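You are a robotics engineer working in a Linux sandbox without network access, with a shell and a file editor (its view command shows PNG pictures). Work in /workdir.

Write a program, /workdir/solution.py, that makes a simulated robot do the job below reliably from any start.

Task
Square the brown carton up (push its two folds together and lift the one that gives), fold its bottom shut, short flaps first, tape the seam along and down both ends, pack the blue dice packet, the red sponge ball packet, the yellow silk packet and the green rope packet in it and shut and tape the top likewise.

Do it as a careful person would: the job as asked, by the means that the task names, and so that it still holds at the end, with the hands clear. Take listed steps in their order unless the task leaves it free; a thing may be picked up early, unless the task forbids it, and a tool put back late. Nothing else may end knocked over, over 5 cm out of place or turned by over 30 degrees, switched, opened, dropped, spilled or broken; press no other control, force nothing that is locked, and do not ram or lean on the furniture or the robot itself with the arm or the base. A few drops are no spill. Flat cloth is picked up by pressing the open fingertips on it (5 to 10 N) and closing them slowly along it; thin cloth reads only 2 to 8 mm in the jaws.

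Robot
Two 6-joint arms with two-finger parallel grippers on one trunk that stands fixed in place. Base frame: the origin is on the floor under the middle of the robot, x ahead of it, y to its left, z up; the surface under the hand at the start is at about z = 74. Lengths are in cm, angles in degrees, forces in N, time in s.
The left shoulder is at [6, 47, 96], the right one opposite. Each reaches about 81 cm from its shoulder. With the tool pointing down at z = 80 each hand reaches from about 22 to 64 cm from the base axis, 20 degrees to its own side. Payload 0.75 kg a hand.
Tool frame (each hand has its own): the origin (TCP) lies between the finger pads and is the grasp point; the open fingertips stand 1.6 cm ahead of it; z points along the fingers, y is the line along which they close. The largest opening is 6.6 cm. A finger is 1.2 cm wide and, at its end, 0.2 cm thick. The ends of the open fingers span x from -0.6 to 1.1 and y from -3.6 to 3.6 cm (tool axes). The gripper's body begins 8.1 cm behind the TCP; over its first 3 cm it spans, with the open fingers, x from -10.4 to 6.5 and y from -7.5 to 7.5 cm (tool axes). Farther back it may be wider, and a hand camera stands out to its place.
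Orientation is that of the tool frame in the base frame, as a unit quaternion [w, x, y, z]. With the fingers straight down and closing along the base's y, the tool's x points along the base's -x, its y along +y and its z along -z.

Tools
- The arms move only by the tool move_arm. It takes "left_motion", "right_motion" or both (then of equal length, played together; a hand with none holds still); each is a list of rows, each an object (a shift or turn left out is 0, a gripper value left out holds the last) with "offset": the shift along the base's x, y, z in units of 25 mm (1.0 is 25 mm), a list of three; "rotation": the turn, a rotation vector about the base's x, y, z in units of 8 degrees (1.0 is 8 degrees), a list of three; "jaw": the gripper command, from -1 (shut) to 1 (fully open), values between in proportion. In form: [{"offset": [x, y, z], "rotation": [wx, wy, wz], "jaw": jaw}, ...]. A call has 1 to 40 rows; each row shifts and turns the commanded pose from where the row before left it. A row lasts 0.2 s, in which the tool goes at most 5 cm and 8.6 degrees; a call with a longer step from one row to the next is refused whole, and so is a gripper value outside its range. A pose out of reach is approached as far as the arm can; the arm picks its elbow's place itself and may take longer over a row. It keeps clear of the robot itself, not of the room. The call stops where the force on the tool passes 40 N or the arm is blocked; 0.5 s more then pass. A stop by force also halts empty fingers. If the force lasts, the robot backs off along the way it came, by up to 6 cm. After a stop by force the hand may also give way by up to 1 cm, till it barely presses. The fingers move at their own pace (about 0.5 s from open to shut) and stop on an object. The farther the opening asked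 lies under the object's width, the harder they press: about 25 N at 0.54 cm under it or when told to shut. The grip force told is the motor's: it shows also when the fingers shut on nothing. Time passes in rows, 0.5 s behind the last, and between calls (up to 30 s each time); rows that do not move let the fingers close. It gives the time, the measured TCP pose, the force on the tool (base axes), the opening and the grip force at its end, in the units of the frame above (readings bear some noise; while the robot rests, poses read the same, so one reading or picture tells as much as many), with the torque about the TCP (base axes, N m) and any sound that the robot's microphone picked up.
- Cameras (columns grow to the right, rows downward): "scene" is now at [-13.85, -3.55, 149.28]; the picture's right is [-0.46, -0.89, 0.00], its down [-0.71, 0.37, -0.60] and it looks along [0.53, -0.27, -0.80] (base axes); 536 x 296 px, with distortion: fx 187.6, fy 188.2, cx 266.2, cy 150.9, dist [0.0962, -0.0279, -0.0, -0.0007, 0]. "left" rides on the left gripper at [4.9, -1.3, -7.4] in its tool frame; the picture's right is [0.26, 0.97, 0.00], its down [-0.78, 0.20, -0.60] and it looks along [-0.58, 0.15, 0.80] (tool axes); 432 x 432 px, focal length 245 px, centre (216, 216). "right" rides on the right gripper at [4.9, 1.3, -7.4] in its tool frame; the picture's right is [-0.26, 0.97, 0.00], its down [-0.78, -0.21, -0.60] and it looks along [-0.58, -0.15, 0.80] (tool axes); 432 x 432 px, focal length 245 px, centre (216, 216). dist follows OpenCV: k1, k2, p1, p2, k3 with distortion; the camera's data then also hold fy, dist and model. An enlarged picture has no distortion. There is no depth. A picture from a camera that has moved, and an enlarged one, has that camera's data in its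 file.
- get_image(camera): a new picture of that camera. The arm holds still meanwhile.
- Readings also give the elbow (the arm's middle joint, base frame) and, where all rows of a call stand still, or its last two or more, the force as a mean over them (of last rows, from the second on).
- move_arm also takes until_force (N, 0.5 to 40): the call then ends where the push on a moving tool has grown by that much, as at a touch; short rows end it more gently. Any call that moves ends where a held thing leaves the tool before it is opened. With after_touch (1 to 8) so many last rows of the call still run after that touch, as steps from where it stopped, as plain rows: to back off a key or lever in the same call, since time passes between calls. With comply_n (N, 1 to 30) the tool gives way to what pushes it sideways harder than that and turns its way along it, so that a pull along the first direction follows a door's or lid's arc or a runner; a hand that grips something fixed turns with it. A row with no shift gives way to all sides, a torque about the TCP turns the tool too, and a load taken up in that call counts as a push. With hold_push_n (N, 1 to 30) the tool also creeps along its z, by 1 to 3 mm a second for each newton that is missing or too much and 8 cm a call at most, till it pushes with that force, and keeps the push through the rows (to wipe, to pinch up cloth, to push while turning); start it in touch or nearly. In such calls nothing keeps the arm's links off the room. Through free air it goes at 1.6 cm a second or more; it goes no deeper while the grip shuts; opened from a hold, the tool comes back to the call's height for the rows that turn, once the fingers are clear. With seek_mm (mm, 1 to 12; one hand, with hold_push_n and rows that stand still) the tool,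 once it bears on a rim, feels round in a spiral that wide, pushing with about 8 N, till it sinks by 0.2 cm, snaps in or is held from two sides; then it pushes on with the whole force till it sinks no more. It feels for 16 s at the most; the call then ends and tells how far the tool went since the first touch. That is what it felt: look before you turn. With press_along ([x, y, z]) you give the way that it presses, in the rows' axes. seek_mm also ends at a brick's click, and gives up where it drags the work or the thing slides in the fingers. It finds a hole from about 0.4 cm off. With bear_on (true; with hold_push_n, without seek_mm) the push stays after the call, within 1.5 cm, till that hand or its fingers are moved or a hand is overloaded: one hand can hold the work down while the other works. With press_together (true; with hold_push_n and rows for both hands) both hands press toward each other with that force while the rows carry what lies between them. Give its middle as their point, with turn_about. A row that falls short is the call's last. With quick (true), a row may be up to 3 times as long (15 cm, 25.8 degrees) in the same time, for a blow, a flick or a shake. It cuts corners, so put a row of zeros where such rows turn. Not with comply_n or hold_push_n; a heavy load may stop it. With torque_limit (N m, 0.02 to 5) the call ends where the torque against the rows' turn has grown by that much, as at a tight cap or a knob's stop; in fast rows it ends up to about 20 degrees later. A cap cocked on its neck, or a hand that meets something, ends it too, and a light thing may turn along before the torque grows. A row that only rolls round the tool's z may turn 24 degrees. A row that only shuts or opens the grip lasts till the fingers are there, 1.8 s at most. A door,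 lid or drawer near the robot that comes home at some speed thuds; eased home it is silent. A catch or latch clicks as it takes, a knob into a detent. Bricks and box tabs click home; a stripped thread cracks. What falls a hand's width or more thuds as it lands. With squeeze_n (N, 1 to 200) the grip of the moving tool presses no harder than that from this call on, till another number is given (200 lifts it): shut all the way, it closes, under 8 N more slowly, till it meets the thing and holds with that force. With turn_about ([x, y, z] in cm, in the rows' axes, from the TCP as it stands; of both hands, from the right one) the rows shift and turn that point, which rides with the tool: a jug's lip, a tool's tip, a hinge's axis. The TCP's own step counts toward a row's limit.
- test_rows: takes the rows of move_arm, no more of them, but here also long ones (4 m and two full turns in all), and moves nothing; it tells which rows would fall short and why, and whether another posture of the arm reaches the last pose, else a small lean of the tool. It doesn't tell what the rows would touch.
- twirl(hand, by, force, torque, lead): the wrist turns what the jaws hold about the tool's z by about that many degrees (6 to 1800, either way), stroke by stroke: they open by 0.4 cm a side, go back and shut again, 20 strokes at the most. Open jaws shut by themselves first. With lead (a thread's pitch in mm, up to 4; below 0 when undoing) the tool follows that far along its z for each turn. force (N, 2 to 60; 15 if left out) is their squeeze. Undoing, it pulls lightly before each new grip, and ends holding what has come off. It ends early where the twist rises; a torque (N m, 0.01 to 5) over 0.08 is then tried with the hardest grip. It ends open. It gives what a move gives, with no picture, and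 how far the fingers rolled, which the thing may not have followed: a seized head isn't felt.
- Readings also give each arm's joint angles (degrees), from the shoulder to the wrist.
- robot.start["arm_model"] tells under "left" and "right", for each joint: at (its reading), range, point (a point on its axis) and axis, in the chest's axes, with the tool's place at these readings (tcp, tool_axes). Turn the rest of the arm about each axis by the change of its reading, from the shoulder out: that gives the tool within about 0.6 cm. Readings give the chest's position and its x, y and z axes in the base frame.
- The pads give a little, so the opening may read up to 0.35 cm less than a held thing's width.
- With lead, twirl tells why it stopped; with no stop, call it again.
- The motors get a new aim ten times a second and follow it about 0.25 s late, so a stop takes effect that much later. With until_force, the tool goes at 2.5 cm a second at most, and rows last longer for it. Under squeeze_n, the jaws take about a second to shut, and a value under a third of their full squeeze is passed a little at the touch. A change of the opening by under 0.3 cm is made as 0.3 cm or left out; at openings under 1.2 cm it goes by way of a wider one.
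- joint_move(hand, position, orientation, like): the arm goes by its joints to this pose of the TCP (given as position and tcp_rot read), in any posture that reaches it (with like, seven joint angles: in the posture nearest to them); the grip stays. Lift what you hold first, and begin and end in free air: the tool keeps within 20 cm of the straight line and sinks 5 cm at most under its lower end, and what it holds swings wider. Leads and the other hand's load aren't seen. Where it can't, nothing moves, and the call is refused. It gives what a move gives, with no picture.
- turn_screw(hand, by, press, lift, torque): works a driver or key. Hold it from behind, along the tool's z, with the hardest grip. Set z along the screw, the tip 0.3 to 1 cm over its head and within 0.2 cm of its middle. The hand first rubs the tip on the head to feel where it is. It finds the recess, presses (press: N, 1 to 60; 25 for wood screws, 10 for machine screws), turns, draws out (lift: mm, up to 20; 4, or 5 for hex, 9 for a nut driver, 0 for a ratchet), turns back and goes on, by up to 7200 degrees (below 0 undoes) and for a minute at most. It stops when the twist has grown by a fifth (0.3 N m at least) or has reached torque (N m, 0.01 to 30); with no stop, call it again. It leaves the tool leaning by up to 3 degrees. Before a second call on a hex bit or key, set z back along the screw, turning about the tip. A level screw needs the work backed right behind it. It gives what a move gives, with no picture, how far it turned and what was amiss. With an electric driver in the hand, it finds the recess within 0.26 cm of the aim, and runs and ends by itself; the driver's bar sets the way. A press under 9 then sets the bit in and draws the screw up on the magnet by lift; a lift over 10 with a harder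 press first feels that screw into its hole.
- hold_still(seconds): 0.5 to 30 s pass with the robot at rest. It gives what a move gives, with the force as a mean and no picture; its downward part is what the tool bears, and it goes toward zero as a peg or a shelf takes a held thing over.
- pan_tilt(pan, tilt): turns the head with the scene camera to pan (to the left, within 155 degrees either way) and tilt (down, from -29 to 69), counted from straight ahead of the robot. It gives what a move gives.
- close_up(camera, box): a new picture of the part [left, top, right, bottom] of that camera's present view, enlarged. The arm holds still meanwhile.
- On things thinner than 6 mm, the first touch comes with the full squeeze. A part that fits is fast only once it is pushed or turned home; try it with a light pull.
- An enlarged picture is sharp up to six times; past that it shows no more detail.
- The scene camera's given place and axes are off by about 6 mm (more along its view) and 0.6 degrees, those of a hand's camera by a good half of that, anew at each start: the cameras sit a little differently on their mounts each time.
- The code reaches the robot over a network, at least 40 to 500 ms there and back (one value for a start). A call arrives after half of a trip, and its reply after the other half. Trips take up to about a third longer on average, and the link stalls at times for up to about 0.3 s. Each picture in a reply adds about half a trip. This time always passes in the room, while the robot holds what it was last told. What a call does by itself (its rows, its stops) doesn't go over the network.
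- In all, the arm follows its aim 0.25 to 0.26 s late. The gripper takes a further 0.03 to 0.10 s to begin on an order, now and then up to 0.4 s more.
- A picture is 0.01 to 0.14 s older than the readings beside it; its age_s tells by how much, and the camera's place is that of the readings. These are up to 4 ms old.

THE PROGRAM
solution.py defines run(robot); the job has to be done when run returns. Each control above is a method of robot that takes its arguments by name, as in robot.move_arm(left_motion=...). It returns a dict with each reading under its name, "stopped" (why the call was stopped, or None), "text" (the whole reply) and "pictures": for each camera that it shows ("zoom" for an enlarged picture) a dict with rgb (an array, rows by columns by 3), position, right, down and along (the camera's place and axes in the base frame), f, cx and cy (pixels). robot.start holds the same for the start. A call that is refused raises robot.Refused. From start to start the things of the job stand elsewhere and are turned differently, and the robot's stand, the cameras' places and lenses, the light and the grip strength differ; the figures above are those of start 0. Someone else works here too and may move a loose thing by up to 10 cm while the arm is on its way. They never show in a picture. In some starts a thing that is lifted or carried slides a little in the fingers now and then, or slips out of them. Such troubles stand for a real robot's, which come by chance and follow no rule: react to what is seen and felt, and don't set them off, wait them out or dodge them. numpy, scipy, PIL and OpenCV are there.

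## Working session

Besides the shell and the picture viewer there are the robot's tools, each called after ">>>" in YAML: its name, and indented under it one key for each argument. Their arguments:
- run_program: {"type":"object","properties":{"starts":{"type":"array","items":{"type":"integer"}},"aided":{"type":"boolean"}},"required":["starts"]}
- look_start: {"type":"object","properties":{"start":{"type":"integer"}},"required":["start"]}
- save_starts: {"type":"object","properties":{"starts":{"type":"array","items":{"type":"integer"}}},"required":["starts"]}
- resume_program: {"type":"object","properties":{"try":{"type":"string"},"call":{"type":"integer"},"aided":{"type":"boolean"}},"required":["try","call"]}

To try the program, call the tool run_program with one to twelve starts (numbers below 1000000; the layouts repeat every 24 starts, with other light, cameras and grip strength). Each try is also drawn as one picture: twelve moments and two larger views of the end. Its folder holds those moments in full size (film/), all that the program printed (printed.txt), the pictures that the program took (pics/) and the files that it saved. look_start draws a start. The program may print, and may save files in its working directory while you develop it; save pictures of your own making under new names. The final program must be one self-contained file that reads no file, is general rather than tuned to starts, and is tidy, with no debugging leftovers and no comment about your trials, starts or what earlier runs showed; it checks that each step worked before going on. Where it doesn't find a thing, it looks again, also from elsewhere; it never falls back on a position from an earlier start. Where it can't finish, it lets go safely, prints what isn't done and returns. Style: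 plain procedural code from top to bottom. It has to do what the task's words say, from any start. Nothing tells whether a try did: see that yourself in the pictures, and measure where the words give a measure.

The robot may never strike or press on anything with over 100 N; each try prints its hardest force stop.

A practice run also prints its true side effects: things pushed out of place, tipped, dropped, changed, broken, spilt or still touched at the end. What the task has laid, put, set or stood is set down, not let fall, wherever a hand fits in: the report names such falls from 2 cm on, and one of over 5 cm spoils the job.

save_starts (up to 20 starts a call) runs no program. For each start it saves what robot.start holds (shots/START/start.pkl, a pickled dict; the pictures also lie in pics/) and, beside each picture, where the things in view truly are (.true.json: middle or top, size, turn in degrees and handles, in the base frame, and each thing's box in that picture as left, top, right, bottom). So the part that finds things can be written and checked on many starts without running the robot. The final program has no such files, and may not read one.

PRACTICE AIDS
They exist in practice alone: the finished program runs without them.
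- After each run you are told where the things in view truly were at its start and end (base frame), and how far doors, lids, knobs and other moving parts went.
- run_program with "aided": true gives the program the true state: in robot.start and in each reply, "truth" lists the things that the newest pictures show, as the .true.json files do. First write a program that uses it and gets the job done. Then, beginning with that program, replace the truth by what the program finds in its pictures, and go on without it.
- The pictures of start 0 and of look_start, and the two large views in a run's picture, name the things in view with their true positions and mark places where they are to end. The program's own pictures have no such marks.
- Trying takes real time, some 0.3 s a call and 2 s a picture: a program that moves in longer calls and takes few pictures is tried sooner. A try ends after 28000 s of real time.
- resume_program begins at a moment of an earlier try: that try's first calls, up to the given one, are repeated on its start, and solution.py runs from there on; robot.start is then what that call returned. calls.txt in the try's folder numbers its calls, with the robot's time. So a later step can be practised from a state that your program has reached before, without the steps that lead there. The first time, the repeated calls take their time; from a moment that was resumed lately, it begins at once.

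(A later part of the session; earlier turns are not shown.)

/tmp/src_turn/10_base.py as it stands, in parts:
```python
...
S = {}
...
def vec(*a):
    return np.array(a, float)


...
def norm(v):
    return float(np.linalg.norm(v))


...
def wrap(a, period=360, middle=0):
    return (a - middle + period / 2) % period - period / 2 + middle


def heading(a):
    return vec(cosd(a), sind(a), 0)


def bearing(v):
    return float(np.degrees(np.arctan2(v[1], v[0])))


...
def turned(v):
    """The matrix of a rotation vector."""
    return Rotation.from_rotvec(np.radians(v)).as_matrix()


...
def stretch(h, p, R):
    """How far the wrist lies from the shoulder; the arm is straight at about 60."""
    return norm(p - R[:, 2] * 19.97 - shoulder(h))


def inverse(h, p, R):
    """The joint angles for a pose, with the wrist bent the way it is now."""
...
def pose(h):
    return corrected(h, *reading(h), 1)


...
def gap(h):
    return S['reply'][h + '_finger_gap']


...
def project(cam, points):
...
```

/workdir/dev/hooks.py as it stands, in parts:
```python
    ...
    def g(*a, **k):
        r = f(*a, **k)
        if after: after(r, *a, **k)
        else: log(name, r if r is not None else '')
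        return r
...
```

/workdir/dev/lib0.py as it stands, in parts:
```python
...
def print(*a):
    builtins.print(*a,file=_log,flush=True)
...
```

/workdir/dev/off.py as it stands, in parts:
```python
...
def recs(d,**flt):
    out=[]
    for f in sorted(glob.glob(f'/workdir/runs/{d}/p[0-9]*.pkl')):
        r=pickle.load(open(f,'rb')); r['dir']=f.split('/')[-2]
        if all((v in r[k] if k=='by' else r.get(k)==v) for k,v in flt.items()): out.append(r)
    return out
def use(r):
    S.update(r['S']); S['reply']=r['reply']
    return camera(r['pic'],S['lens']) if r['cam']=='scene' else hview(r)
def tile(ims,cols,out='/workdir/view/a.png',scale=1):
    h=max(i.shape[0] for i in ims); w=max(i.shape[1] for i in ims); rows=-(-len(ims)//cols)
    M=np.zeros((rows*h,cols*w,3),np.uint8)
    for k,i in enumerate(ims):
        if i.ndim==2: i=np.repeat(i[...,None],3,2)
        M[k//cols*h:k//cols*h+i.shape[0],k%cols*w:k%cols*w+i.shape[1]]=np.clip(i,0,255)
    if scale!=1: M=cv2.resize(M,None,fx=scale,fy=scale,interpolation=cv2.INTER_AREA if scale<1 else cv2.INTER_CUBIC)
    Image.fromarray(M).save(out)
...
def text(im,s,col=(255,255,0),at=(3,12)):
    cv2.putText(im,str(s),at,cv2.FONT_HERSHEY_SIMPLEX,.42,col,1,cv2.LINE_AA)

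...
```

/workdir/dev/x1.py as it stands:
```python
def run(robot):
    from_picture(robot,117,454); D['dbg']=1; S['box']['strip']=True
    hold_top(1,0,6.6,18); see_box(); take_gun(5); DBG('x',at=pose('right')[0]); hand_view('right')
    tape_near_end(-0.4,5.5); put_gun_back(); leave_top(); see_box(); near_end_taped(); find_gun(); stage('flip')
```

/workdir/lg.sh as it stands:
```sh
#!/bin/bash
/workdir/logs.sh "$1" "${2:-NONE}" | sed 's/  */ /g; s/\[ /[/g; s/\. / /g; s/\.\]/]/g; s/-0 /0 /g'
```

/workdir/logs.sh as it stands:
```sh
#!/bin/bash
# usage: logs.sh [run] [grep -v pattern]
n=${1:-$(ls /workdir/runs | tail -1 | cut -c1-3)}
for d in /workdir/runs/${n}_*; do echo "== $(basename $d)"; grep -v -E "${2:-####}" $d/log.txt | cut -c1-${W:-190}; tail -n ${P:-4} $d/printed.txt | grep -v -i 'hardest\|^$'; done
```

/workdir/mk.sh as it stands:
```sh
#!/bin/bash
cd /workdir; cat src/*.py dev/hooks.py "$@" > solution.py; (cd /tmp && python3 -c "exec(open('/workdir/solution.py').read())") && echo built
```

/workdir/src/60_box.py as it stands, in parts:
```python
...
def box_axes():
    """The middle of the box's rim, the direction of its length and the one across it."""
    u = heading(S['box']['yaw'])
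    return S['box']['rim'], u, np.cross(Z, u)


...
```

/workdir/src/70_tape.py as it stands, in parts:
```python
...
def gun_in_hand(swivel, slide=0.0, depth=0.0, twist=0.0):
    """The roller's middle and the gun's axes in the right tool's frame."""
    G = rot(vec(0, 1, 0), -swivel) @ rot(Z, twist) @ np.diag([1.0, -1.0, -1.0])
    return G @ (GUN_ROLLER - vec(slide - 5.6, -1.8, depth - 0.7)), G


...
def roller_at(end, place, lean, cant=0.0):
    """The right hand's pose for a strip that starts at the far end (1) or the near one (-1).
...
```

>>> resume_program:
  try: "117_start4"
  call: 454
  aided: true

```text
start 4: the program ran to its end; ended at 957 s after 96 calls; force stops 0; side effects: none; picture: runs/118_start4/film.png
truly, at the start (base frame, cm): blue dice packet middle [50.9, 4.5, 76.0], turned 3.0 degrees; brown carton inside top [34.7, -18.7, 81.8], turned -8.0 degrees; red sponge ball packet middle [45.3, 11.0, 76.5], turned -2.0 degrees; yellow silk packet middle [50.3, 17.6, 75.8], turned 2.0 degrees; green rope packet middle [46.2, 23.8, 76.3], turned -3.0 degrees; brown carton left bottom flap middle [30.7, -22.3, 74.8], turned to 0.0 degrees (shut 90.0, open 0.0); brown carton front bottom flap middle [34.1, -23.1, 74.2], turned to 0.0 degrees (shut 90.0, open 0.0); brown carton left wall middle [31.8, -13.9, 74.8], turned to 2.0 degrees (shut 90.0, open 0.0); brown carton back bottom flap middle [49.0, -25.1, 75.1], turned to 0.0 degrees (shut 90.0, open 0.0); brown carton back wall middle [50.2, -16.3, 75.1], turned to 178.0 degrees (shut 90.0, open 0.0); brown carton left top flap middle [33.0, -5.4, 74.8], turned to 0.0 degrees (shut 90.0, open 0.0); brown carton front top flap middle [36.5, -5.5, 74.2], turned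 to 0.0 degrees (shut 90.0, open 0.0); brown carton back top flap middle [51.3, -7.5, 75.1], turned to 0.0 degrees (shut 90.0, open 0.0); red tape gun middle [44.4, -43.8, 76.9], turned 17.0 degrees; stock tray middle [48.3, 14.0, 74.6], turned 0.0 degrees; carton leaflet middle [74.7, -12.8, 87.3], turned -89.0 degrees
truly, at the end (base frame, cm): brown carton middle [38.0, -24.8, 86.6], turned -10.0 degrees; blue dice packet middle [50.9, 4.5, 76.0], turned 3.0 degrees; brown carton inside top [39.4, -17.3, 91.1], turned -10.0 degrees; red sponge ball packet middle [45.3, 11.0, 76.5], turned -2.0 degrees; yellow silk packet middle [50.3, 17.6, 75.8], turned 2.0 degrees; green rope packet middle [46.2, 23.8, 76.3], turned -3.0 degrees; brown carton front bottom flap middle [38.7, -21.1, 91.7], turned to 90.7 degrees (shut 90.0, open 0.0); red tape gun middle [46.4, -51.3, 76.9], turned 16.0 degrees; brown carton left bottom flap middle [32.0, -15.9, 90.9], turned to 96.9 degrees (shut 90.0, open 0.0); brown carton front top flap middle [38.1, -24.8, 77.8], turned to 0.4 degrees (shut 90.0, open 0.0); brown carton left wall middle [28.3, -15.3, 86.6], turned to 90.8 degrees (shut 90.0, open 0.0); red t-shirt middle [59.4, 42.7, 79.0], its own corners (two of the hem, then the upper outer ends) [[55.1, 32.8, 74.6], [56.9, 36.0, 74.5], [63.4, 33.0, 77.4], [61.9, 33.0, 74.8]], the middle of its top edge [61.6, 48.5, 82.3], 12% lying open; brown carton back bottom flap middle [39.8, -13.4, 91.7], turned to 90.6 degrees (shut 90.0, open 0.0); washing basket middle [60.0, 43.0, 78.2], turned -180.0 degrees; brown carton left top flap middle [28.3, -15.3, 78.2], turned to 0.0 degrees (shut 90.0, open 0.0)
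truly, parts that move: brown carton left bottom flap turns from 90 (shut) to 0 (open) degrees: 0 at the start, 0 to 100.6 on the way, 96.9 at the end; brown carton front bottom flap turns from 90 (shut) to 0 (open) degrees: 0 at the start, 0 to 91.2 on the way, 90.7 at the end; brown carton left wall turns from 90 (shut) to 0 (open) degrees: 2 at the start, 2 to 91.1 on the way, 90.8 at the end; brown carton back bottom flap turns from 90 (shut) to 0 (open) degrees: 0 at the start, 0 to 90.7 on the way, 90.6 at the end; brown carton back wall turns from 90 (shut) to 0 (open) degrees: 178 at the start, 89 to 178 on the way, 89.2 at the end; brown carton left top flap turns from 90 (shut) to 0 (open) degrees: 0 at the start, 0 to 0 on the way, 0 at the end; brown carton front top flap turns from 90 (shut) to 0 (open) degrees: 0 at the start, -1.6 to 0.4 on the way, 0.4 at the end; brown carton back top flap turns from 90 (shut) to 0 (open) degrees: 0 at the start, 0 to 2.1 on the way, 1.6 at the end
```

```bash
cd /workdir; ./lg.sh "" '] A ' | cut -c1-120
```

```text
== 118_start4
[465] box [39.8 -16.9 91.6] -10 fit 0.67 err [0.6 0.3] 0 skew -3/-1 [90 90 89 90] [90 97 91 91]
[467] gun [46.2 -50.9 76.9] 16 err [1.3 0.5] 0
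[473] gripped t=839.0 | l p[40.8 -17.1 93.8] e[0.5 -0.8 -0.6] a4.3 F[2.4 -2.6 20.3] g6.58 | r p[36.6 -55.6 76.2] e[-0.1 
[473] A bbf=91 btf=2 bw=89 fbf=91 ftf=0 lbf=97 ltf=0 lw=91 rbf=97 rtf=0 rw=91 [38.0, -24.8, 86.6] -10.0 90
[474] gun_lies_at True
[477] x t=847.3 | l p[40.8 -17.1 93.8] e[0.5 -0.8 -0.6] a4.5 F[1.1 -0.8 19.8] g6.58 | r p[37.6 -48 103.3] e[-0.4 -0.1 -0
[477] A bbf=91 btf=2 bw=89 fbf=91 ftf=0 lbf=97 ltf=0 lw=91 rbf=97 rtf=0 rw=91 [38.0, -24.8, 86.6] -10.0 90
[481] seat [81.8 -4.9 -1.4 0.7] 132 true tilt 86 est 86.2
[481] cant [2] t=855.4 | l p[40.8 -17.1 93.8] e[0.5 -0.8 -0.6] a4.5 F[0.2 0.3 20.2] g6.58 | r p[15.8 -36.7 114.6] e[0.2 
[481] A bbf=91 btf=2 bw=89 fbf=91 ftf=0 lbf=97 ltf=0 lw=91 rbf=97 rtf=0 rw=91 [38.0, -24.8, 86.6] -10.0 90
[484] [15.5 -0.4 -2 ] -4 e[-15.5 -0.9 -2.7] T[-15.2 -0.7 -2.6] l3 c2 q109 sw82 pry0 g2.16 b[0 0] -10 F[-1 -10 -12] L20 
[486] [15.5 -0.4 -2 ] -4 e[-15.5 -0.7 -2.6] T[-15.1 -0.6 -2.4] l4 c2 q109 sw82 pry1 g2.16 b[0 0] -10 F[-2 -6 -11] L20 
[487] seat [81.7 -4.6 -1.7 0.6] 71 true tilt 87 est 86.9
[489] [14.8 -0.4 -3 ] -4 e[-15.1 -0.4 -2.8] T[-14.8 -0.5 -3 ] l3 c2 q108 sw82 pry0 g2.16 b[0 0] -10 F[-2 -8 -8] L20 
[491] [14.8 -0.4 -3.5] -4 e[-14.8 -0.1 -3.3] T[-14.4 -0.1 -3.5] l4 c2 q107 sw82 pry0 g2.16 b[0 0] -10 F[1 4 1] L20 
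[493] [14.8 -0.4 -4.5] -4 e[-14.8 -0.3 -4.7] T[-14.5 -0.4 -4.8] l4 c2 q105 sw82 pry0 g2.16 b[0 0] -10 F[2 7 2] L21 
[495] [14.8 -0.4 -5.5] -4 e[-14.9 -0.5 -5.9] T[-14.5 -0.7 -6 ] l4 c1 q103 sw82 pry1 g2.16 b[0 0] -10 F[2 11 1] L21 
[497] [12.6 -0.4 -5.5] -4 e[-13.9 -0.7 -5.8] T[-13.6 -0.9 -6 ] l3 c1 q103 sw82 pry0 g2.16 b[0 0] -10 F[-2 -6 -10] L20 
[499] [12.6 -0.4 -5.5] -4 e[-13.1 -0.6 -5.6] T[-12.9 -0.7 -5.8] l3 c2 q103 sw82 pry0 g2.16 b[0 0] -10 F[-2 -6 -11] L21 
[501] [12.6 -0.4 -5.5] -4 e[-12.9 -0.4 -5.3] T[-12.6 -0.8 -5.5] l3 c1 q103 sw83 pry0 g2.16 b[0 0] -10 F[-5 -8 -8] L20 
[503] [12.6 -0.4 -5.5] -4 e[-12.5 -0.3 -5.4] T[-12.5 -0.5 -5.6] l3 c2 q103 sw82 pry0 g2.16 b[0.1 0 ] -10 F[-5 -10 -9] L2
[505] [12.6 -0.4 -5.5] -4 e[-11.9 -0.3 -5.6] T[-12.7 -0.7 -6.1] l0 c1 q103 sw82 pry-2 g2.17 b[0.1 0 ] -10 F[-7 -10 -10] 
[507] [12.6 -0.4 -5.5] -4 e[-11.2 -0.1 -5.5] T[-12.6 -0.9 -6.1] l-1 c0 q103 sw84 pry-4 g2.20 b[0.1 0 ] -10 F[-8 -9 -9] L
[509] [12.6 -0.4 -5.5] -4 e[-10.7 -0.1 -5.5] T[-12.3 -0.8 -6.1] l-2 c0 q104 sw83 pry-4 g2.22 b[0.1 0 ] -10 F[-7 -10 -12]
[511] [12.6 -0.4 -5.5] -4 e[-10.2 -0.3 -5.6] T[-12.5 -0.9 -6.2] l-4 c1 q104 sw83 pry-6 g2.23 b[0.1 0 ] -10 F[-9 -10 -10]
[513] [12.6 -0.4 -5.5] -4 e[-9.7 -0.1 -5.6] T[-12.4 -1 -6.3] l-5 c0 q104 sw84 pry-7 g2.28 b[0.1 0 ] -10 F[-12 -11 -11] L
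[515] [12.6 -0.4 -5.5] -4 e[-9.5 0 -5.6] T[-12.4 -0.8 -6.3] l-6 c0 q104 sw83 pry-7 g2.28 b[0.1 0 ] -10 F[-11 -10 -12] L2
[517] [12.6 -0.4 -5.5] -4 e[-9.4 0 -5.6] T[-12.5 -1 -6.3] l-7 c0 q105 sw84 pry-8 g2.30 b[0.1 0 ] -10 F[-14 -12 -11] L20 
[519] [12.6 -0.4 -5.5] -4 e[-8.8 -0.2 -5.7] T[-12.5 -0.8 -6.3] l-9 c1 q105 sw83 pry-9 g2.38 b[0.1 0 ] -10 F[-14 -12 -10]
[519] wall [5.6] t=892.2 | l p[40.8 -17.1 93.8] e[0.5 -0.8 -0.7] a4.7 F[0.5 1.5 20.2] g6.58 | r p[27 -18.2 110 ] e[-2.2 
[519] A bbf=91 btf=2 bw=89 fbf=91 ftf=0 lbf=97 ltf=0 lw=91 rbf=97 rtf=0 rw=91 [38.0, -24.8, 86.6] -10.0 90
[521] [12.6 -0.4 -4.6] -4 e[-8.2 0 -4.5] T[-12.6 0.3 -5 ] l-10 c3 q107 sw81 pry-10 g2.42 b[0.1 0 ] -10 F[-13 -12 -13] L2
[523] [12.6 -0.4 -3.6] -4 e[-8.2 -0.1 -3.6] T[-12.5 0.5 -4.1] l-10 c3 q109 sw80 pry-10 g2.42 b[0.1 0 ] -10 F[-13 -12 -14
[525] [12.6 -0.4 -2.7] -4 e[-8.1 -0.1 -2.7] T[-12.4 1 -3.1] l-9 c5 q111 sw79 pry-10 g2.42 b[0.1 0 ] -10 F[-13 -12 -14] L
[527] [12.6 -0.4 -1.7] -4 e[-7.9 -0.2 -1.7] T[-12.6 1.2 -2 ] l-10 c5 q113 sw78 pry-11 g2.42 b[0.1 0 ] -10 F[-13 -12 -15]
[529] [12.6 -0.4 -0.8] -4 e[-7.6 -0.3 -0.7] T[-12.5 1.7 -0.8] l-10 c7 q115 sw77 pry-11 g2.40 b[0.1 0 ] -10 F[-12 -12 -14
[529] wall -1 cant 2 push 5.6 0 [0, 0, 0, 0, 0]
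[537] laid t=931.3 | l p[40.8 -17.1 93.8] e[0.5 -0.8 -0.6] a4.8 F[0.2 0.3 21.4] g6.58 | r p[36.4 -55.5 76.1] e[-0.1 0 -0
[537] A bbf=91 btf=2 bw=89 fbf=91 ftf=0 lbf=97 ltf=0 lw=91 rbf=97 rtf=0 rw=91 [38.1, -24.8, 86.6] -10.0 90
[547] box [39.9 -16.8 91.6] -8 fit 0.83 err [0.6 0.5] 2 skew 1/-1 [90 90 88 90] [90 97 91 91]
[548] taped [5 1 0 -6 -1 0 -1 0 1 -1 2]
[548] near_end_taped False
[550] gun [47.6 -50.8 76.9] 16 err [1.2 0.5] 0
[550] #### ck flip t=953.5
```

```bash
cd /workdir; cat > /tmp/v.py <<'E'
exec(open('/workdir/dev/off.py').read())
ims=[]
for d,ns in (('118_start4',(519,525)),('117_start4',(524,528,631,633))):
    for r in recs(d):
        if r['n'] in ns:
            cam=use(r); rim,u,w=box_axes(); c=project(cam,rim-u*13+Z*0).astype(int); im=cam['rgb']
            im=im[max(0,c[1]-85):c[1]+65,max(0,c[0]-75):c[0]+75]; im=cv2.resize(im,None,fx=3,fy=3,interpolation=cv2.INTER_CUBIC); text(im,f"{d} {r['n']}"); ims.append(im)
tile(ims,3)
E
python3 /tmp/v.py
```

```text
(no output)
```

View /workdir/view/a.png

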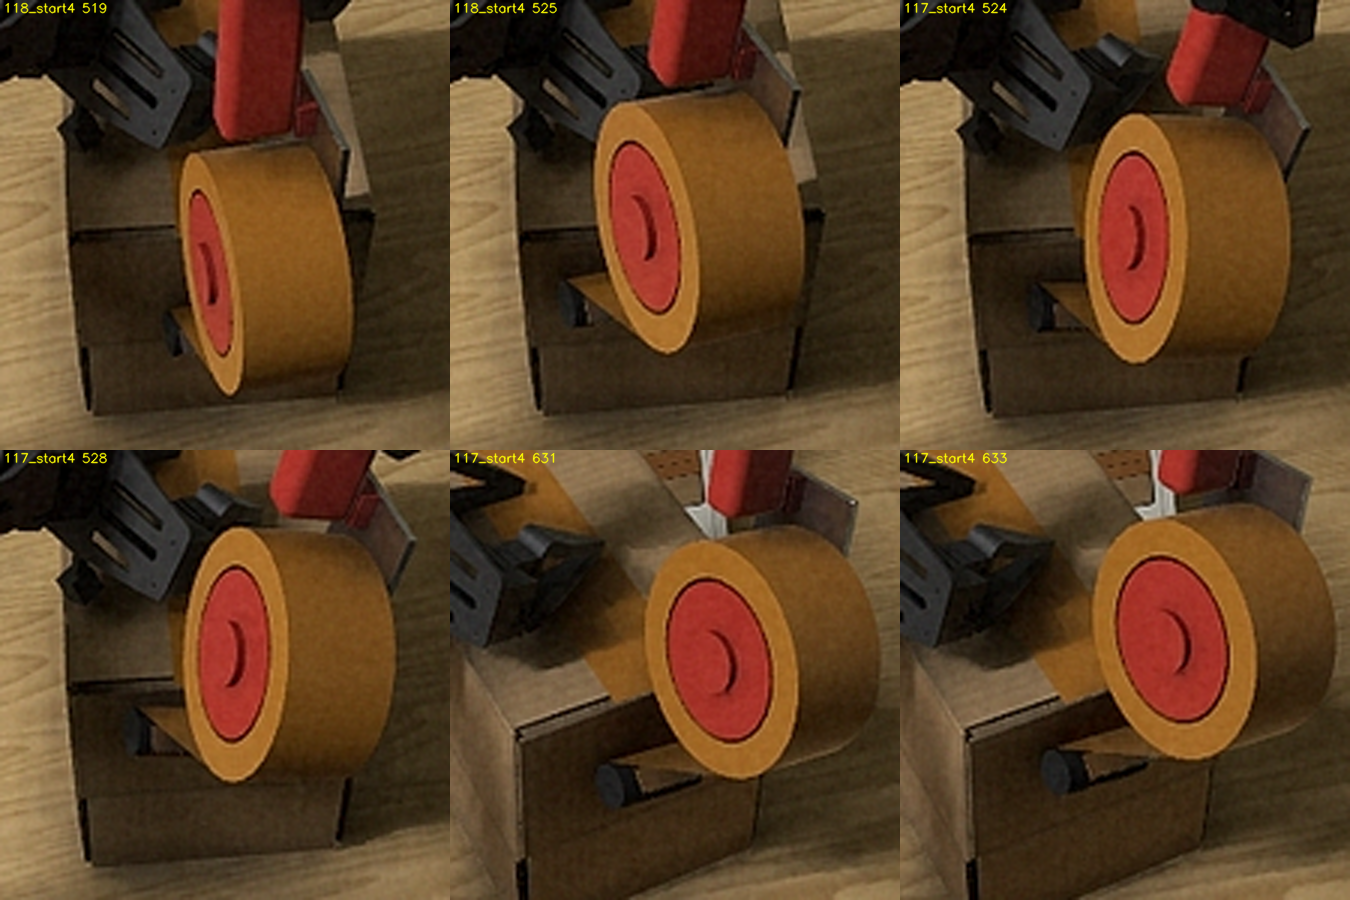

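```bash
cd /workdir; sed -i 's/hold_top(1,0,6.6,18)/hold_top(2,2.5,6.6,17)/; s/ DBG(.x.,at=pose(.right.)\[0\]); hand_view(.right.)//' dev/x1.py; ./mk.sh dev/x1.py
```

```text
built
```

>>> resume_program:
  try: "117_start4"
  call: 454
  aided: true

```text
start 4: the program ran to its end; ended at 956 s after 95 calls; force stops 0; side effects: none; picture: runs/119_start4/film.png
truly, at the start (base frame, cm): blue dice packet middle [50.9, 4.5, 76.0], turned 3.0 degrees; brown carton inside top [34.7, -18.7, 81.8], turned -8.0 degrees; red sponge ball packet middle [45.3, 11.0, 76.5], turned -2.0 degrees; yellow silk packet middle [50.3, 17.6, 75.8], turned 2.0 degrees; green rope packet middle [46.2, 23.8, 76.3], turned -3.0 degrees; brown carton left bottom flap middle [30.7, -22.3, 74.8], turned to 0.0 degrees (shut 90.0, open 0.0); brown carton front bottom flap middle [34.1, -23.1, 74.2], turned to 0.0 degrees (shut 90.0, open 0.0); brown carton left wall middle [31.8, -13.9, 74.8], turned to 2.0 degrees (shut 90.0, open 0.0); brown carton back bottom flap middle [49.0, -25.1, 75.1], turned to 0.0 degrees (shut 90.0, open 0.0); brown carton back wall middle [50.2, -16.3, 75.1], turned to 178.0 degrees (shut 90.0, open 0.0); brown carton left top flap middle [33.0, -5.4, 74.8], turned to 0.0 degrees (shut 90.0, open 0.0); brown carton front top flap middle [36.5, -5.5, 74.2], turned to 0.0 degrees (shut 90.0, open 0.0); brown carton back top flap middle [51.3, -7.5, 75.1], turned to 0.0 degrees (shut 90.0, open 0.0); red tape gun middle [44.4, -43.8, 76.9], turned 17.0 degrees; stock tray middle [48.3, 14.0, 74.6], turned 0.0 degrees; carton leaflet middle [74.7, -12.8, 87.3], turned -89.0 degrees
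truly, at the end (base frame, cm): brown carton middle [38.1, -24.8, 86.6], turned -10.0 degrees; blue dice packet middle [50.9, 4.5, 76.0], turned 3.0 degrees; brown carton inside top [39.4, -17.2, 91.1], turned -10.0 degrees; red sponge ball packet middle [45.3, 11.0, 76.5], turned -2.0 degrees; yellow silk packet middle [50.3, 17.6, 75.8], turned 2.0 degrees; green rope packet middle [46.2, 23.8, 76.3], turned -3.0 degrees; brown carton front bottom flap middle [38.8, -21.0, 91.7], turned to 90.3 degrees (shut 90.0, open 0.0); red tape gun middle [46.4, -51.3, 76.9], turned 17.0 degrees; brown carton left bottom flap middle [32.0, -15.8, 90.6], turned to 101.1 degrees (shut 90.0, open 0.0); brown carton front top flap middle [38.1, -24.8, 77.8], turned to -0.2 degrees (shut 90.0, open 0.0); brown carton left wall middle [28.3, -15.2, 86.6], turned to 90.9 degrees (shut 90.0, open 0.0); red t-shirt middle [59.4, 42.7, 79.0], its own corners (two of the hem, then the upper outer ends) [[55.1, 32.8, 74.6], [56.9, 36.0, 74.5], [63.4, 33.0, 77.4], [61.9, 33.0, 74.8]], the middle of its top edge [61.6, 48.5, 82.3], 12% lying open; brown carton back bottom flap middle [39.9, -13.3, 91.7], turned to 90.9 degrees (shut 90.0, open 0.0); washing basket middle [60.0, 43.0, 78.2], turned -180.0 degrees; brown carton left top flap middle [28.3, -15.2, 78.2], turned to 0.0 degrees (shut 90.0, open 0.0)
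truly, parts that move: brown carton left bottom flap turns from 90 (shut) to 0 (open) degrees: 0 at the start, 0 to 101.1 on the way, 101.1 at the end; brown carton front bottom flap turns from 90 (shut) to 0 (open) degrees: 0 at the start, 0 to 90.6 on the way, 90.3 at the end; brown carton left wall turns from 90 (shut) to 0 (open) degrees: 2 at the start, 2 to 91 on the way, 90.9 at the end; brown carton back bottom flap turns from 90 (shut) to 0 (open) degrees: 0 at the start, 0 to 90.9 on the way, 90.9 at the end; brown carton back wall turns from 90 (shut) to 0 (open) degrees: 178 at the start, 89 to 178 on the way, 89.1 at the end; brown carton left top flap turns from 90 (shut) to 0 (open) degrees: 0 at the start, 0 to 0 on the way, 0 at the end; brown carton front top flap turns from 90 (shut) to 0 (open) degrees: 0 at the start, -0.2 to 0.2 on the way, -0.2 at the end; brown carton back top flap turns from 90 (shut) to 0 (open) degrees: 0 at the start, 0 to 2.3 on the way, 2.1 at the end
```

```bash
cd /workdir; ./lg.sh "" '] A |14.8|15.5' | sed 's/\[12.6 -0.4 //' | cut -c1-120
```

```text
== 119_start4
[465] box [39.8 -16.9 91.6] -10 fit 0.72 err [0.6 0.3] 0 skew -2/-1 [90 90 90 89] [90 97 91 91]
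[467] gun [46.2 -50.9 76.9] 16 err [1.3 0.5] 0
[473] gripped t=838.9 | l p[42.4 -14.7 93.8] e[0.4 -0.7 -0.7] a3.9 F[0 0.1 19 ] g6.58 | r p[36.5 -55.6 76.2] e[-0.1 0.1 
[473] A bbf=91 btf=2 bw=89 fbf=91 ftf=0 lbf=101 ltf=0 lw=91 rbf=97 rtf=0 rw=91 [38.0, -24.8, 86.6] -10.0 90
[474] gun_lies_at True
[480] seat [81.5 -5 -1.3 0.6] 132 true tilt 85 est 85.8
[480] cant [2] t=854.8 | l p[42.3 -14.7 93.9] e[0.4 -0.7 -0.7] a3.9 F[-2.2 3.9 18.9] g6.58 | r p[15.8 -36.6 114.6] e[0.2
[480] A bbf=91 btf=2 bw=89 fbf=90 ftf=0 lbf=101 ltf=0 lw=91 rbf=97 rtf=0 rw=91 [38.0, -24.8, 86.6] -10.0 90
[486] seat [81.7 -4.8 -1.7 0.9] 71 true tilt 87 est 87.1
[496] -5.5] -4 e[-14 -0.8 -5.9] T[-13.7 -0.8 -6 ] l3 c1 q104 sw82 pry1 g2.17 b[0 0] -10 F[-1 0 -7] L19 
[498] -5.5] -4 e[-13.3 -0.7 -5.6] T[-13 -0.7 -5.7] l3 c2 q104 sw82 pry0 g2.17 b[0 0] -10 F[-1 -2 -7] L20 
[500] -5.5] -4 e[-12.8 -0.4 -5.2] T[-12.5 -0.6 -5.3] l3 c2 q104 sw82 pry0 g2.17 b[0 0] -10 F[-4 -9 -11] L19 
[502] -5.5] -4 e[-12.5 -0.3 -5.3] T[-12.6 -0.6 -5.5] l2 c2 q104 sw82 pry-1 g2.17 b[0 0] -10 F[-5 -11 -10] L20 
[504] -5.5] -4 e[-12 -0.3 -5.6] T[-12.6 -0.7 -5.9] l0 c1 q104 sw82 pry-2 g2.17 b[0 0] -10 F[-6 -10 -9] L20 
[506] -5.5] -4 e[-11.4 -0.1 -5.5] T[-12.5 -0.6 -5.9] l-1 c1 q104 sw83 pry-3 g2.18 b[0 0] -10 F[-8 -10 -11] L20 
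[508] -5.5] -4 e[-10.9 0 -5.5] T[-12.4 -0.7 -6 ] l-2 c0 q105 sw83 pry-4 g2.21 b[0 0] -10 F[-8 -11 -11] L20 
[510] -5.5] -4 e[-10.2 -0.2 -5.5] T[-12.4 -0.8 -6 ] l-4 c0 q105 sw83 pry-6 g2.24 b[0 0] -10 F[-8 -8 -8] L19 
[512] -5.5] -4 e[-9.6 -0.1 -5.6] T[-12.5 -0.8 -6.1] l-6 c0 q105 sw84 pry-7 g2.28 b[0 0] -10 F[-9 -11 -12] L19 
[514] -5.5] -4 e[-9.5 0 -5.6] T[-12.6 -0.6 -6.2] l-7 c1 q105 sw83 pry-8 g2.29 b[0 0] -10 F[-12 -11 -12] L19 
[516] -5.5] -4 e[-9.4 0.1 -5.7] T[-12.4 -0.7 -6.2] l-7 c0 q105 sw83 pry-8 g2.30 b[0 0] -10 F[-12 -11 -11] L18 
[518] -5.5] -4 e[-9 0 -5.7] T[-12.5 -0.5 -6.2] l-9 c1 q106 sw83 pry-9 g2.34 b[0 0] -10 F[-14 -12 -12] L18 
[518] A bbf=91 btf=2 bw=89 fbf=90 ftf=0 lbf=101 ltf=0 lw=91 rbf=97 rtf=0 rw=91 [38.0, -24.8, 86.6] -10.0 90
[520] -4.6] -4 e[-8.5 -0.2 -4.6] T[-12.5 -0.3 -5 ] l-9 c2 q108 sw82 pry-9 g2.38 b[0 0] -10 F[-8 -1 -3] L19 
[522] -3.6] -4 e[-8.3 -0.1 -3.6] T[-12.5 0.2 -3.9] l-10 c3 q110 sw81 pry-10 g2.39 b[0 0] -10 F[-13 -11 -14] L20 R
[524] -2.7] -4 e[-8.2 -0.2 -2.7] T[-12.5 0.5 -3 ] l-10 c3 q112 sw80 pry-10 g2.41 b[0 0] -10 F[-14 -12 -14] L20 
[526] -1.7] -4 e[-7.7 -0.3 -1.6] T[-12.4 1.8 -1.6] l-10 c7 q114 sw77 pry-10 g2.39 b[0 0] -10 F[-12 -11 -14] L20 
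[528] -0.8] -4 e[-7.6 -0.5 -0.7] T[-12.4 2 -0.7] l-10 c8 q116 sw76 pry-11 g2.38 b[0 0] -10 F[-11 -13 -15] L19 
[528] wall -1 cant 2 push 5.6 0 [0, 1, 0, 0, 0]
[530] >> heard: snap
[536] A bbf=91 btf=2 bw=89 fbf=90 ftf=0 lbf=101 ltf=0 lw=91 rbf=97 rtf=0 rw=91 [38.1, -24.8, 86.6] -10.0 90
[546] box [39.9 -16.8 91.6] -8 fit 0.81 err [0.6 0.4] 2 skew 1/-1 [90 90 89 90] [90 101 91 90]
[547] taped [5 1 -1 -6 -2 -1 -1 2 27 76 83]
[547] near_end_taped False
[549] gun [47.7 -50.8 76.9] 17 err [1.3 0.5] 0
[549] #### ck flip t=952.7
```

```bash
cd /workdir; cat > /tmp/v.py <<'E'
exec(open('/workdir/dev/off.py').read())
for d,a,b in (('117_start4',343,373),('115_start7',359,389),('117_start4',502,534),('117_start4',611,641),('118_start4',499,529),('119_start4',498,528)):
    print(d); o=[]
    for r in recs(d):
        if a<=r['n']<=b and 'troller' in r['by']:
            use(r); rim,u,w=box_axes(); T=vec(*r['reply']['right_torque']); t=r['reply']['text']
            o.append(f"{T@w:.2f}/{gap('right'):.2f}{'R' if 'rip' in t else ''}"); last=T
    print(' '.join(o), last@np.column_stack([u,w,Z]), r['reply']['right_finger_force'])
E
python3 /tmp/v.py
```

```text
117_start4
0.17/1.93 0.11/1.93 -0.21/1.93 -0.28/1.93 -0.38/1.93 -0.70/1.94 -0.74/1.94 -1.03/1.97 -1.25/2.02 -1.21/2.10 -1.53/2.11 -1.55/2.11R -1.50/2.11R -1.55/2.11 -1.47/2.11R -0.24/1.94R [ 0.04 -0.24  0.21] 32.6
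115_start7
-0.14/2.16 -0.16/2.16 -0.44/2.18 -0.42/2.21R -0.45/2.26 -0.55/2.29 -0.84/2.31 -1.07/2.31 -1.38/2.42 -1.51/2.44 -1.34/2.44R -1.33/2.44 -1.38/2.44R -1.26/2.44 -0.17/2.42 0.14/2.21 [0.03 0.14 0.17] 0.0
117_start4
0.07/1.94 0.19/1.94 0.23/1.94 0.31/1.94 0.49/1.93 0.34/1.94 0.68/1.94 0.85/1.96 0.97/1.97 1.11/1.98 1.29/2.06 1.30/2.11 1.31/2.14 1.50/2.15 1.58/2.15 1.83/2.22 1.85/2.24 [-0.27  1.85  0.63] 32.6
117_start4
0.02/2.16 0.15/2.16 0.23/2.16 0.22/2.16 0.35/2.08 0.71/2.08 0.99/2.09 1.24/2.11 1.34/2.24 1.37/2.32 1.57/2.33R 1.50/2.36R 1.37/2.38 1.30/2.40 1.17/2.40 0.38/2.21R [-0.08  0.38  0.36] 32.6
118_start4
0.01/2.16 0.12/2.16 0.41/2.16 0.55/2.17 0.59/2.20 0.66/2.22 0.86/2.23 0.90/2.28 0.99/2.28 1.49/2.30 1.85/2.38 1.36/2.42 1.33/2.42 1.39/2.42 1.36/2.42 1.18/2.40 [-0.04  1.18  0.36] 0.0
119_start4
0.12/2.17 -0.03/2.17 0.20/2.17 0.47/2.17 0.50/2.18 0.78/2.21 0.72/2.24 0.74/2.28 0.93/2.29 1.26/2.30 1.58/2.34 1.92/2.38 1.41/2.39R 1.42/2.41 1.21/2.39 1.08/2.38 [-0.04  1.08  0.42] 0.0
```

```bash
cd /workdir; cat > /tmp/v.py <<'E'
exec(open('/workdir/dev/off.py').read())
for d in ('115_start7','117_start4','118_start4','119_start4'):
    print(d); o=[]; last=None
    for r in recs(d):
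        if r['stage'] in ('tape','tape2'):
            f=r['reply']['right_finger_force']; g=r['reply']['right_finger_gap']
            k=(round(f/6),g<3)
            if k!=last: o.append(f"{r['n']}:{r['by'][1][:6]} {f}/{g}")
            last=k
    print(' | '.join(o)[:900])
r=[r for r in recs('118_start4') if r['n']==484][0]; print(r['reply']['text'])
E
python3 /tmp/v.py; sed -n '470,482p' runs/118_start4/calls.txt | cut -c1-200; head -30 runs/118_start4/calls.txt | tail -12| cut -c1-200
```

```text
115_start7
328:call 0.0/6.58 | 337:call 26.7/2.18 | 365:call 27.1/2.21 | 367:call 26.9/2.26 | 369:call 27.5/2.29 | 371:call 26.7/2.31 | 377:call 27.2/2.44 | 383:call 27.0/2.44 | 387:call 27.2/2.42 | 389:call 26.9/2.21 | 402:call 27.1/2.16 | 404:call 26.9/2.16 | 425:call 27.2/2.16 | 427:call 26.6/2.16 | 453:call 0.0/6.58 | 478:call 26.8/2.16 | 489:call 27.5/2.16 | 494:call 26.9/2.16 | 502:call 27.1/2.16 | 504:call 26.9/2.16 | 510:call 27.2/2.29 | 512:call 26.7/2.31 | 516:call 27.3/2.34 | 518:call 26.8/2.42 | 520:call 27.1/2.42 | 522:call 26.9/2.42 | 526:call 27.3/2.42 | 530:call 26.8/2.16 | 532:call 27.1/2.16 | 534:call 26.9/2.16 | 539:call 27.2/2.16 | 541:call 26.7/2.16 | 547:call 27.2/2.16 | 560:call 26.8/2.16 | 572:call 28.0/2.16 | 576:call 26.6/2.16 | 594:call 0.1/6.58 | 619:call 27.2/2.16 | 628:call 26.4/2.16 | 633:call 27.7/2.16 | 637:call 26.6/2.16 | 639:call 27.1/2.16 | 643:call 26.8/2.16 | 
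117_start4
312:call 0.0/6.6 | 321:call 33.1/1.97 | 335:call 32.8/1.93 | 341:call 33.0/1.93 | 349:call 32.8/1.93 | 353:call 33.2/1.94 | 367:call 32.9/2.11 | 369:call 33.3/2.11 | 371:call 32.5/2.11 | 373:call 33.1/1.94 | 375:call 32.6/1.94 | 377:call 33.0/1.93 | 379:call 32.3/1.93 | 382:call 33.0/1.93 | 386:call 32.7/1.93 | 388:call 33.3/1.93 | 392:call 32.9/1.93 | 396:call 33.2/1.93 | 400:call 32.6/1.92 | 404:call 33.4/1.92 | 419:call 32.4/1.91 | 421:call 33.0/1.91 | 433:call 32.8/1.91 | 435:call 33.3/1.91 | 453:call 0.0/6.59 | 478:call 33.1/1.99 | 484:call 32.8/1.94 | 489:call 33.1/1.94 | 494:call 32.7/1.94 | 500:call 33.6/1.94 | 502:call 32.8/1.94 | 506:call 33.3/1.94 | 510:call 32.8/1.93 | 514:call 33.1/1.94 | 518:call 32.7/1.97 | 522:call 33.1/2.06 | 524:call 32.9/2.11 | 526:call 33.0/2.14 | 528:call 32.5/2.15 | 532:call 33.0/2.22 | 550:call 0.1/6.6 | 572:call 32.9/1.97 | 577:call 0.1/6.58 | 585
118_start4
465:call 0.1/6.59 | 474:call 32.8/2.17 | 478:call 33.2/2.16 | 484:call 32.8/2.16 | 486:call 33.5/2.16 | 489:call 32.2/2.16 | 499:call 33.0/2.16 | 503:call 32.9/2.16 | 509:call 33.0/2.22 | 515:call 32.8/2.28 | 517:call 33.3/2.3 | 521:call 32.9/2.42 | 523:call 33.4/2.42 | 527:call 32.7/2.42 | 529:call 33.1/2.4 | 547:call 0.0/6.59
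119_start4
465:call 0.1/6.59 | 474:call 32.8/2.17 | 483:call 33.0/2.16 | 485:call 32.5/2.16 | 490:call 33.4/2.16 | 494:call 32.8/2.16 | 498:call 33.0/2.17 | 504:call 32.5/2.17 | 510:call 33.4/2.24 | 514:call 32.9/2.29 | 516:call 33.3/2.3 | 520:call 32.2/2.38 | 522:call 33.2/2.39 | 524:call 32.9/2.41 | 546:call 0.0/6.6
time_s: 860.2
left_position: [41.06, -17.3, 94.01]
left_tcp_rot: [0.433, 0.435, 0.736, -0.286]
left_wrist_force: [1.1, 0.9, 20.1]
left_mean force: [0.34, 0.04, 20.25]
left_still pressing with: 18
left_torque: [-0.08, -0.04, -0.04]
left_finger_gap: 6.58
left_finger_force: 0.0
left_joint angles: [60.6, 49.2, 0.0, 55.9, 13.5, 12.9, -12.0]
left_elbow: [19.1, 23.8, 111.1]
right_position: [19.46, -18.01, 112.73]
right_tcp_rot: [0.067, 0.78, 0.622, -0.028]
right_wrist_force: [-3.1, -9.7, -11.5]
right_mean force: [-3.1, -9.9, -11.5]
right_torque: [0.04, -0.26, 0.01]
right_finger_gap: 2.16
right_finger_force: 32.8
right_joint angles: [68.3, -2.1, 0.0, 80.0, -5.4, 108.6, 169.7]
right_elbow: [7.82, -42.5, 126.21]
right joints allow a turn about the tool's z of: [0.0, -340.0]
chest position: [-0.01, -0.01, 95.98]
chest axes: [[1.0, 0.0, 0.0002], [0.0, 1.0, -0.0001], [-0.0002, 0.0001, 1.0]]
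head pan, tilt: [-14.9, 47.9]
470 834.1 s move_arm
471 835.5 s move_arm
472 836.7 s move_arm
473 839.0 s move_arm
474 839.3 s close_up
475 842.4 s move_arm
476 845.4 s move_arm
477 847.3 s move_arm
478 847.6 s get_image
479 851.0 s move_arm
480 855.4 s move_arm
481 855.6 s close_up
482 859.2 s move_arm
19 45.3 s move_arm
20 46.8 s move_arm
21 47.1 s close_up
22 50.4 s move_arm
23 52.0 s move_arm
24 52.2 s close_up
25 54.3 s move_arm
26 55.9 s move_arm
27 56.1 s close_up
28 58.1 s move_arm
29 62.6 s move_arm
30 64.6 s move_arm
```

```bash
cd /workdir; cat > /tmp/v.py <<'E'
exec(open('/workdir/dev/off.py').read())
for d,a,b in (('117_start4',357,371),('115_start7',365,385),('117_start4',518,532),('117_start4',625,641),('118_start4',515,529),('119_start4',514,528)):
    o=[]
    for r in recs(d):
        if a<=r['n']<=b and 'troller' in r['by']:
            use(r); g=r['T']['red tape gun']; yb=wrap(r['T']['brown carton']['yaw'],180); u=heading(yb); t=r['reply']['text']
            G=pose('right')[1]@S['grip'][1]; dd=vec(*g['centre'])-vec(*g['handles'][0])
            def res(x):
                A=turned(x)@G
                return np.r_[(A@vec(9.3,1.8,0)-dd)/0.05,(np.degrees(np.arccos(abs(A[2,2])))-min(g['tilt'],180-g['tilt']))/0.4, wrap(bearing(A[:,0])-g['yaw'])*norm(A[:2,0])/0.1]
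            x=least_squares(res,np.zeros(3)).x; A=turned(x)@G
            o.append(f"{np.degrees(np.arcsin(G[:,2]@u)):.0f}/{np.degrees(np.arcsin(A[:,2]@u)):.0f}/q{r['reply']['right_joint angles'][6]:.0f}{'R' if 'rip' in t else ''}")
    print(d,' '.join(o))
E
python3 /tmp/v.py
```

```text
117_start4 0/7/q-80 0/9/q-81 0/8/q-81 0/8/q-81 0/8/q-79R -0/9/q-77R 0/8/q-75 -0/8/q-73R
115_start7 1/3/q-78R 1/-1/q-78 1/1/q-78 1/2/q-80 1/2/q-80 2/6/q-81 2/11/q-81 2/10/q-78R 1/10/q-77 2/10/q-75R 1/11/q-73
117_start4 -1/-9/q156 -1/-8/q154 -1/-6/q153 -0/-7/q153 1/-9/q153 1/-9/q153 1/-7/q153 1/-7/q153
117_start4 -2/-7/q119 -1/-5/q119 -1/-6/q118 -0/-4/q117R -1/-7/q115R 0/-8/q114 0/-8/q114 -0/-11/q112 2/-7/q112R
118_start4 -1/-2/q158 -1/-5/q157 -1/-8/q156 -1/-14/q156 -0/-15/q156 -0/-14/q156 0/-19/q156 0/-21/q156
119_start4 -1/-1/q158 -1/-6/q157 -1/-7/q156 -1/-9/q156 -0/-11/q156R -0/-12/q156 0/-22/q156 1/-23/q156
```

```bash
cd /workdir; cat > /tmp/k.py <<'E'
exec(open('/workdir/dev/off.py').read())
S['reply']={'right_joint angles':[0,0,0,0,0,50,0],'left_joint angles':[0,0,0,0,0,50,0]}
for x,y in ((39,-17),(43,-17),(41,-22)):
    for sw,sl in ((38,1.3),(45,0),(52,-1.2)):
        S['box']=dict(rim=vec(x,y,91.6),yaw=-10); S['grip']=gun_in_hand(sw,sl); o=[]
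        for c in (0,5,10):
            P=roller_at(1,vec(12.6,0,-1),1,c); q=inverse('right',*P); o.append(f"{stretch('right',*P):.1f} q5={q[4]:.0f}")
        P=roller_at(1,vec(10.7,0,4.5),15,0)
        print(x,y,sw,o,f"top {stretch('right',*P):.1f}")
S['grip']=gun_in_hand(80,-4)
for rz in (91.6,84.3):
  for yaw in (-16,-10,0):
    S['box']=dict(rim=vec(40,-17,rz),yaw=yaw); print(rz,yaw,[inverse('right',*roller_at(-1,vec(u,w,-2),0,0)).round()[[4,5]].tolist() for u,w in ((15.5,-18),(15.5,0),(11,0))])
E
python3 /tmp/k.py; cat src/30_calibrate.py | sed -n '1,200p' | grep -n "def \|offsets" 
```

```text
39 -17 38 ['53.5 q5=70', '51.9 q5=68', '50.4 q5=68'] top 49.4
39 -17 45 ['55.6 q5=76', '53.9 q5=73', '52.2 q5=72'] top 51.5
39 -17 52 ['57.8 q5=85', '56.0 q5=80', '54.2 q5=76'] top 53.6
43 -17 38 ['56.9 q5=75', '55.4 q5=72', '53.9 q5=71'] top 52.4
43 -17 45 ['59.0 q5=83', '57.3 q5=78', '55.7 q5=75'] top 54.3
43 -17 52 ['61.0 q5=98', '59.2 q5=87', '57.5 q5=82'] top 56.4
41 -22 38 ['54.3 q5=75', '52.9 q5=75', '51.6 q5=75'] top 49.7
41 -22 45 ['56.3 q5=81', '54.8 q5=79', '53.4 q5=78'] top 51.6
41 -22 52 ['58.3 q5=89', '56.7 q5=85', '55.2 q5=82'] top 53.6
91.6 -16 [[113.0, 165.0], [118.0, 171.0], [119.0, 165.0]]
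91.6 -10 [[113.0, 153.0], [116.0, 165.0], [117.0, 158.0]]
91.6 0 [[111.0, 132.0], [113.0, 154.0], [114.0, 147.0]]
84.3 -16 [[99.0, 166.0], [102.0, 172.0], [103.0, 166.0]]
84.3 -10 [[99.0, 154.0], [101.0, 166.0], [101.0, 159.0]]
84.3 0 [[98.0, 133.0], [98.0, 155.0], [99.0, 148.0]]
18:# The usual size of six joint offsets for each arm, and of the camera's shift and turn.
22:def sight(h):
31:def seen_at(view, errors, points):
38:def finger_outline(view, errors):
54:def fingers_roughly(view, errors, reach):
66:def fingers_exactly(view, errors, reach):
78:def fit_errors(views):
79:    """The joint offsets and camera error that explain the sights, and the usual miss in pixels."""
85:        def misses(x):
89:        def cost(x):
97:def calibrate():
111:    S.update(offsets={'left': errors[:6], 'right': errors[6:12]}, lens=errors[12:])
```

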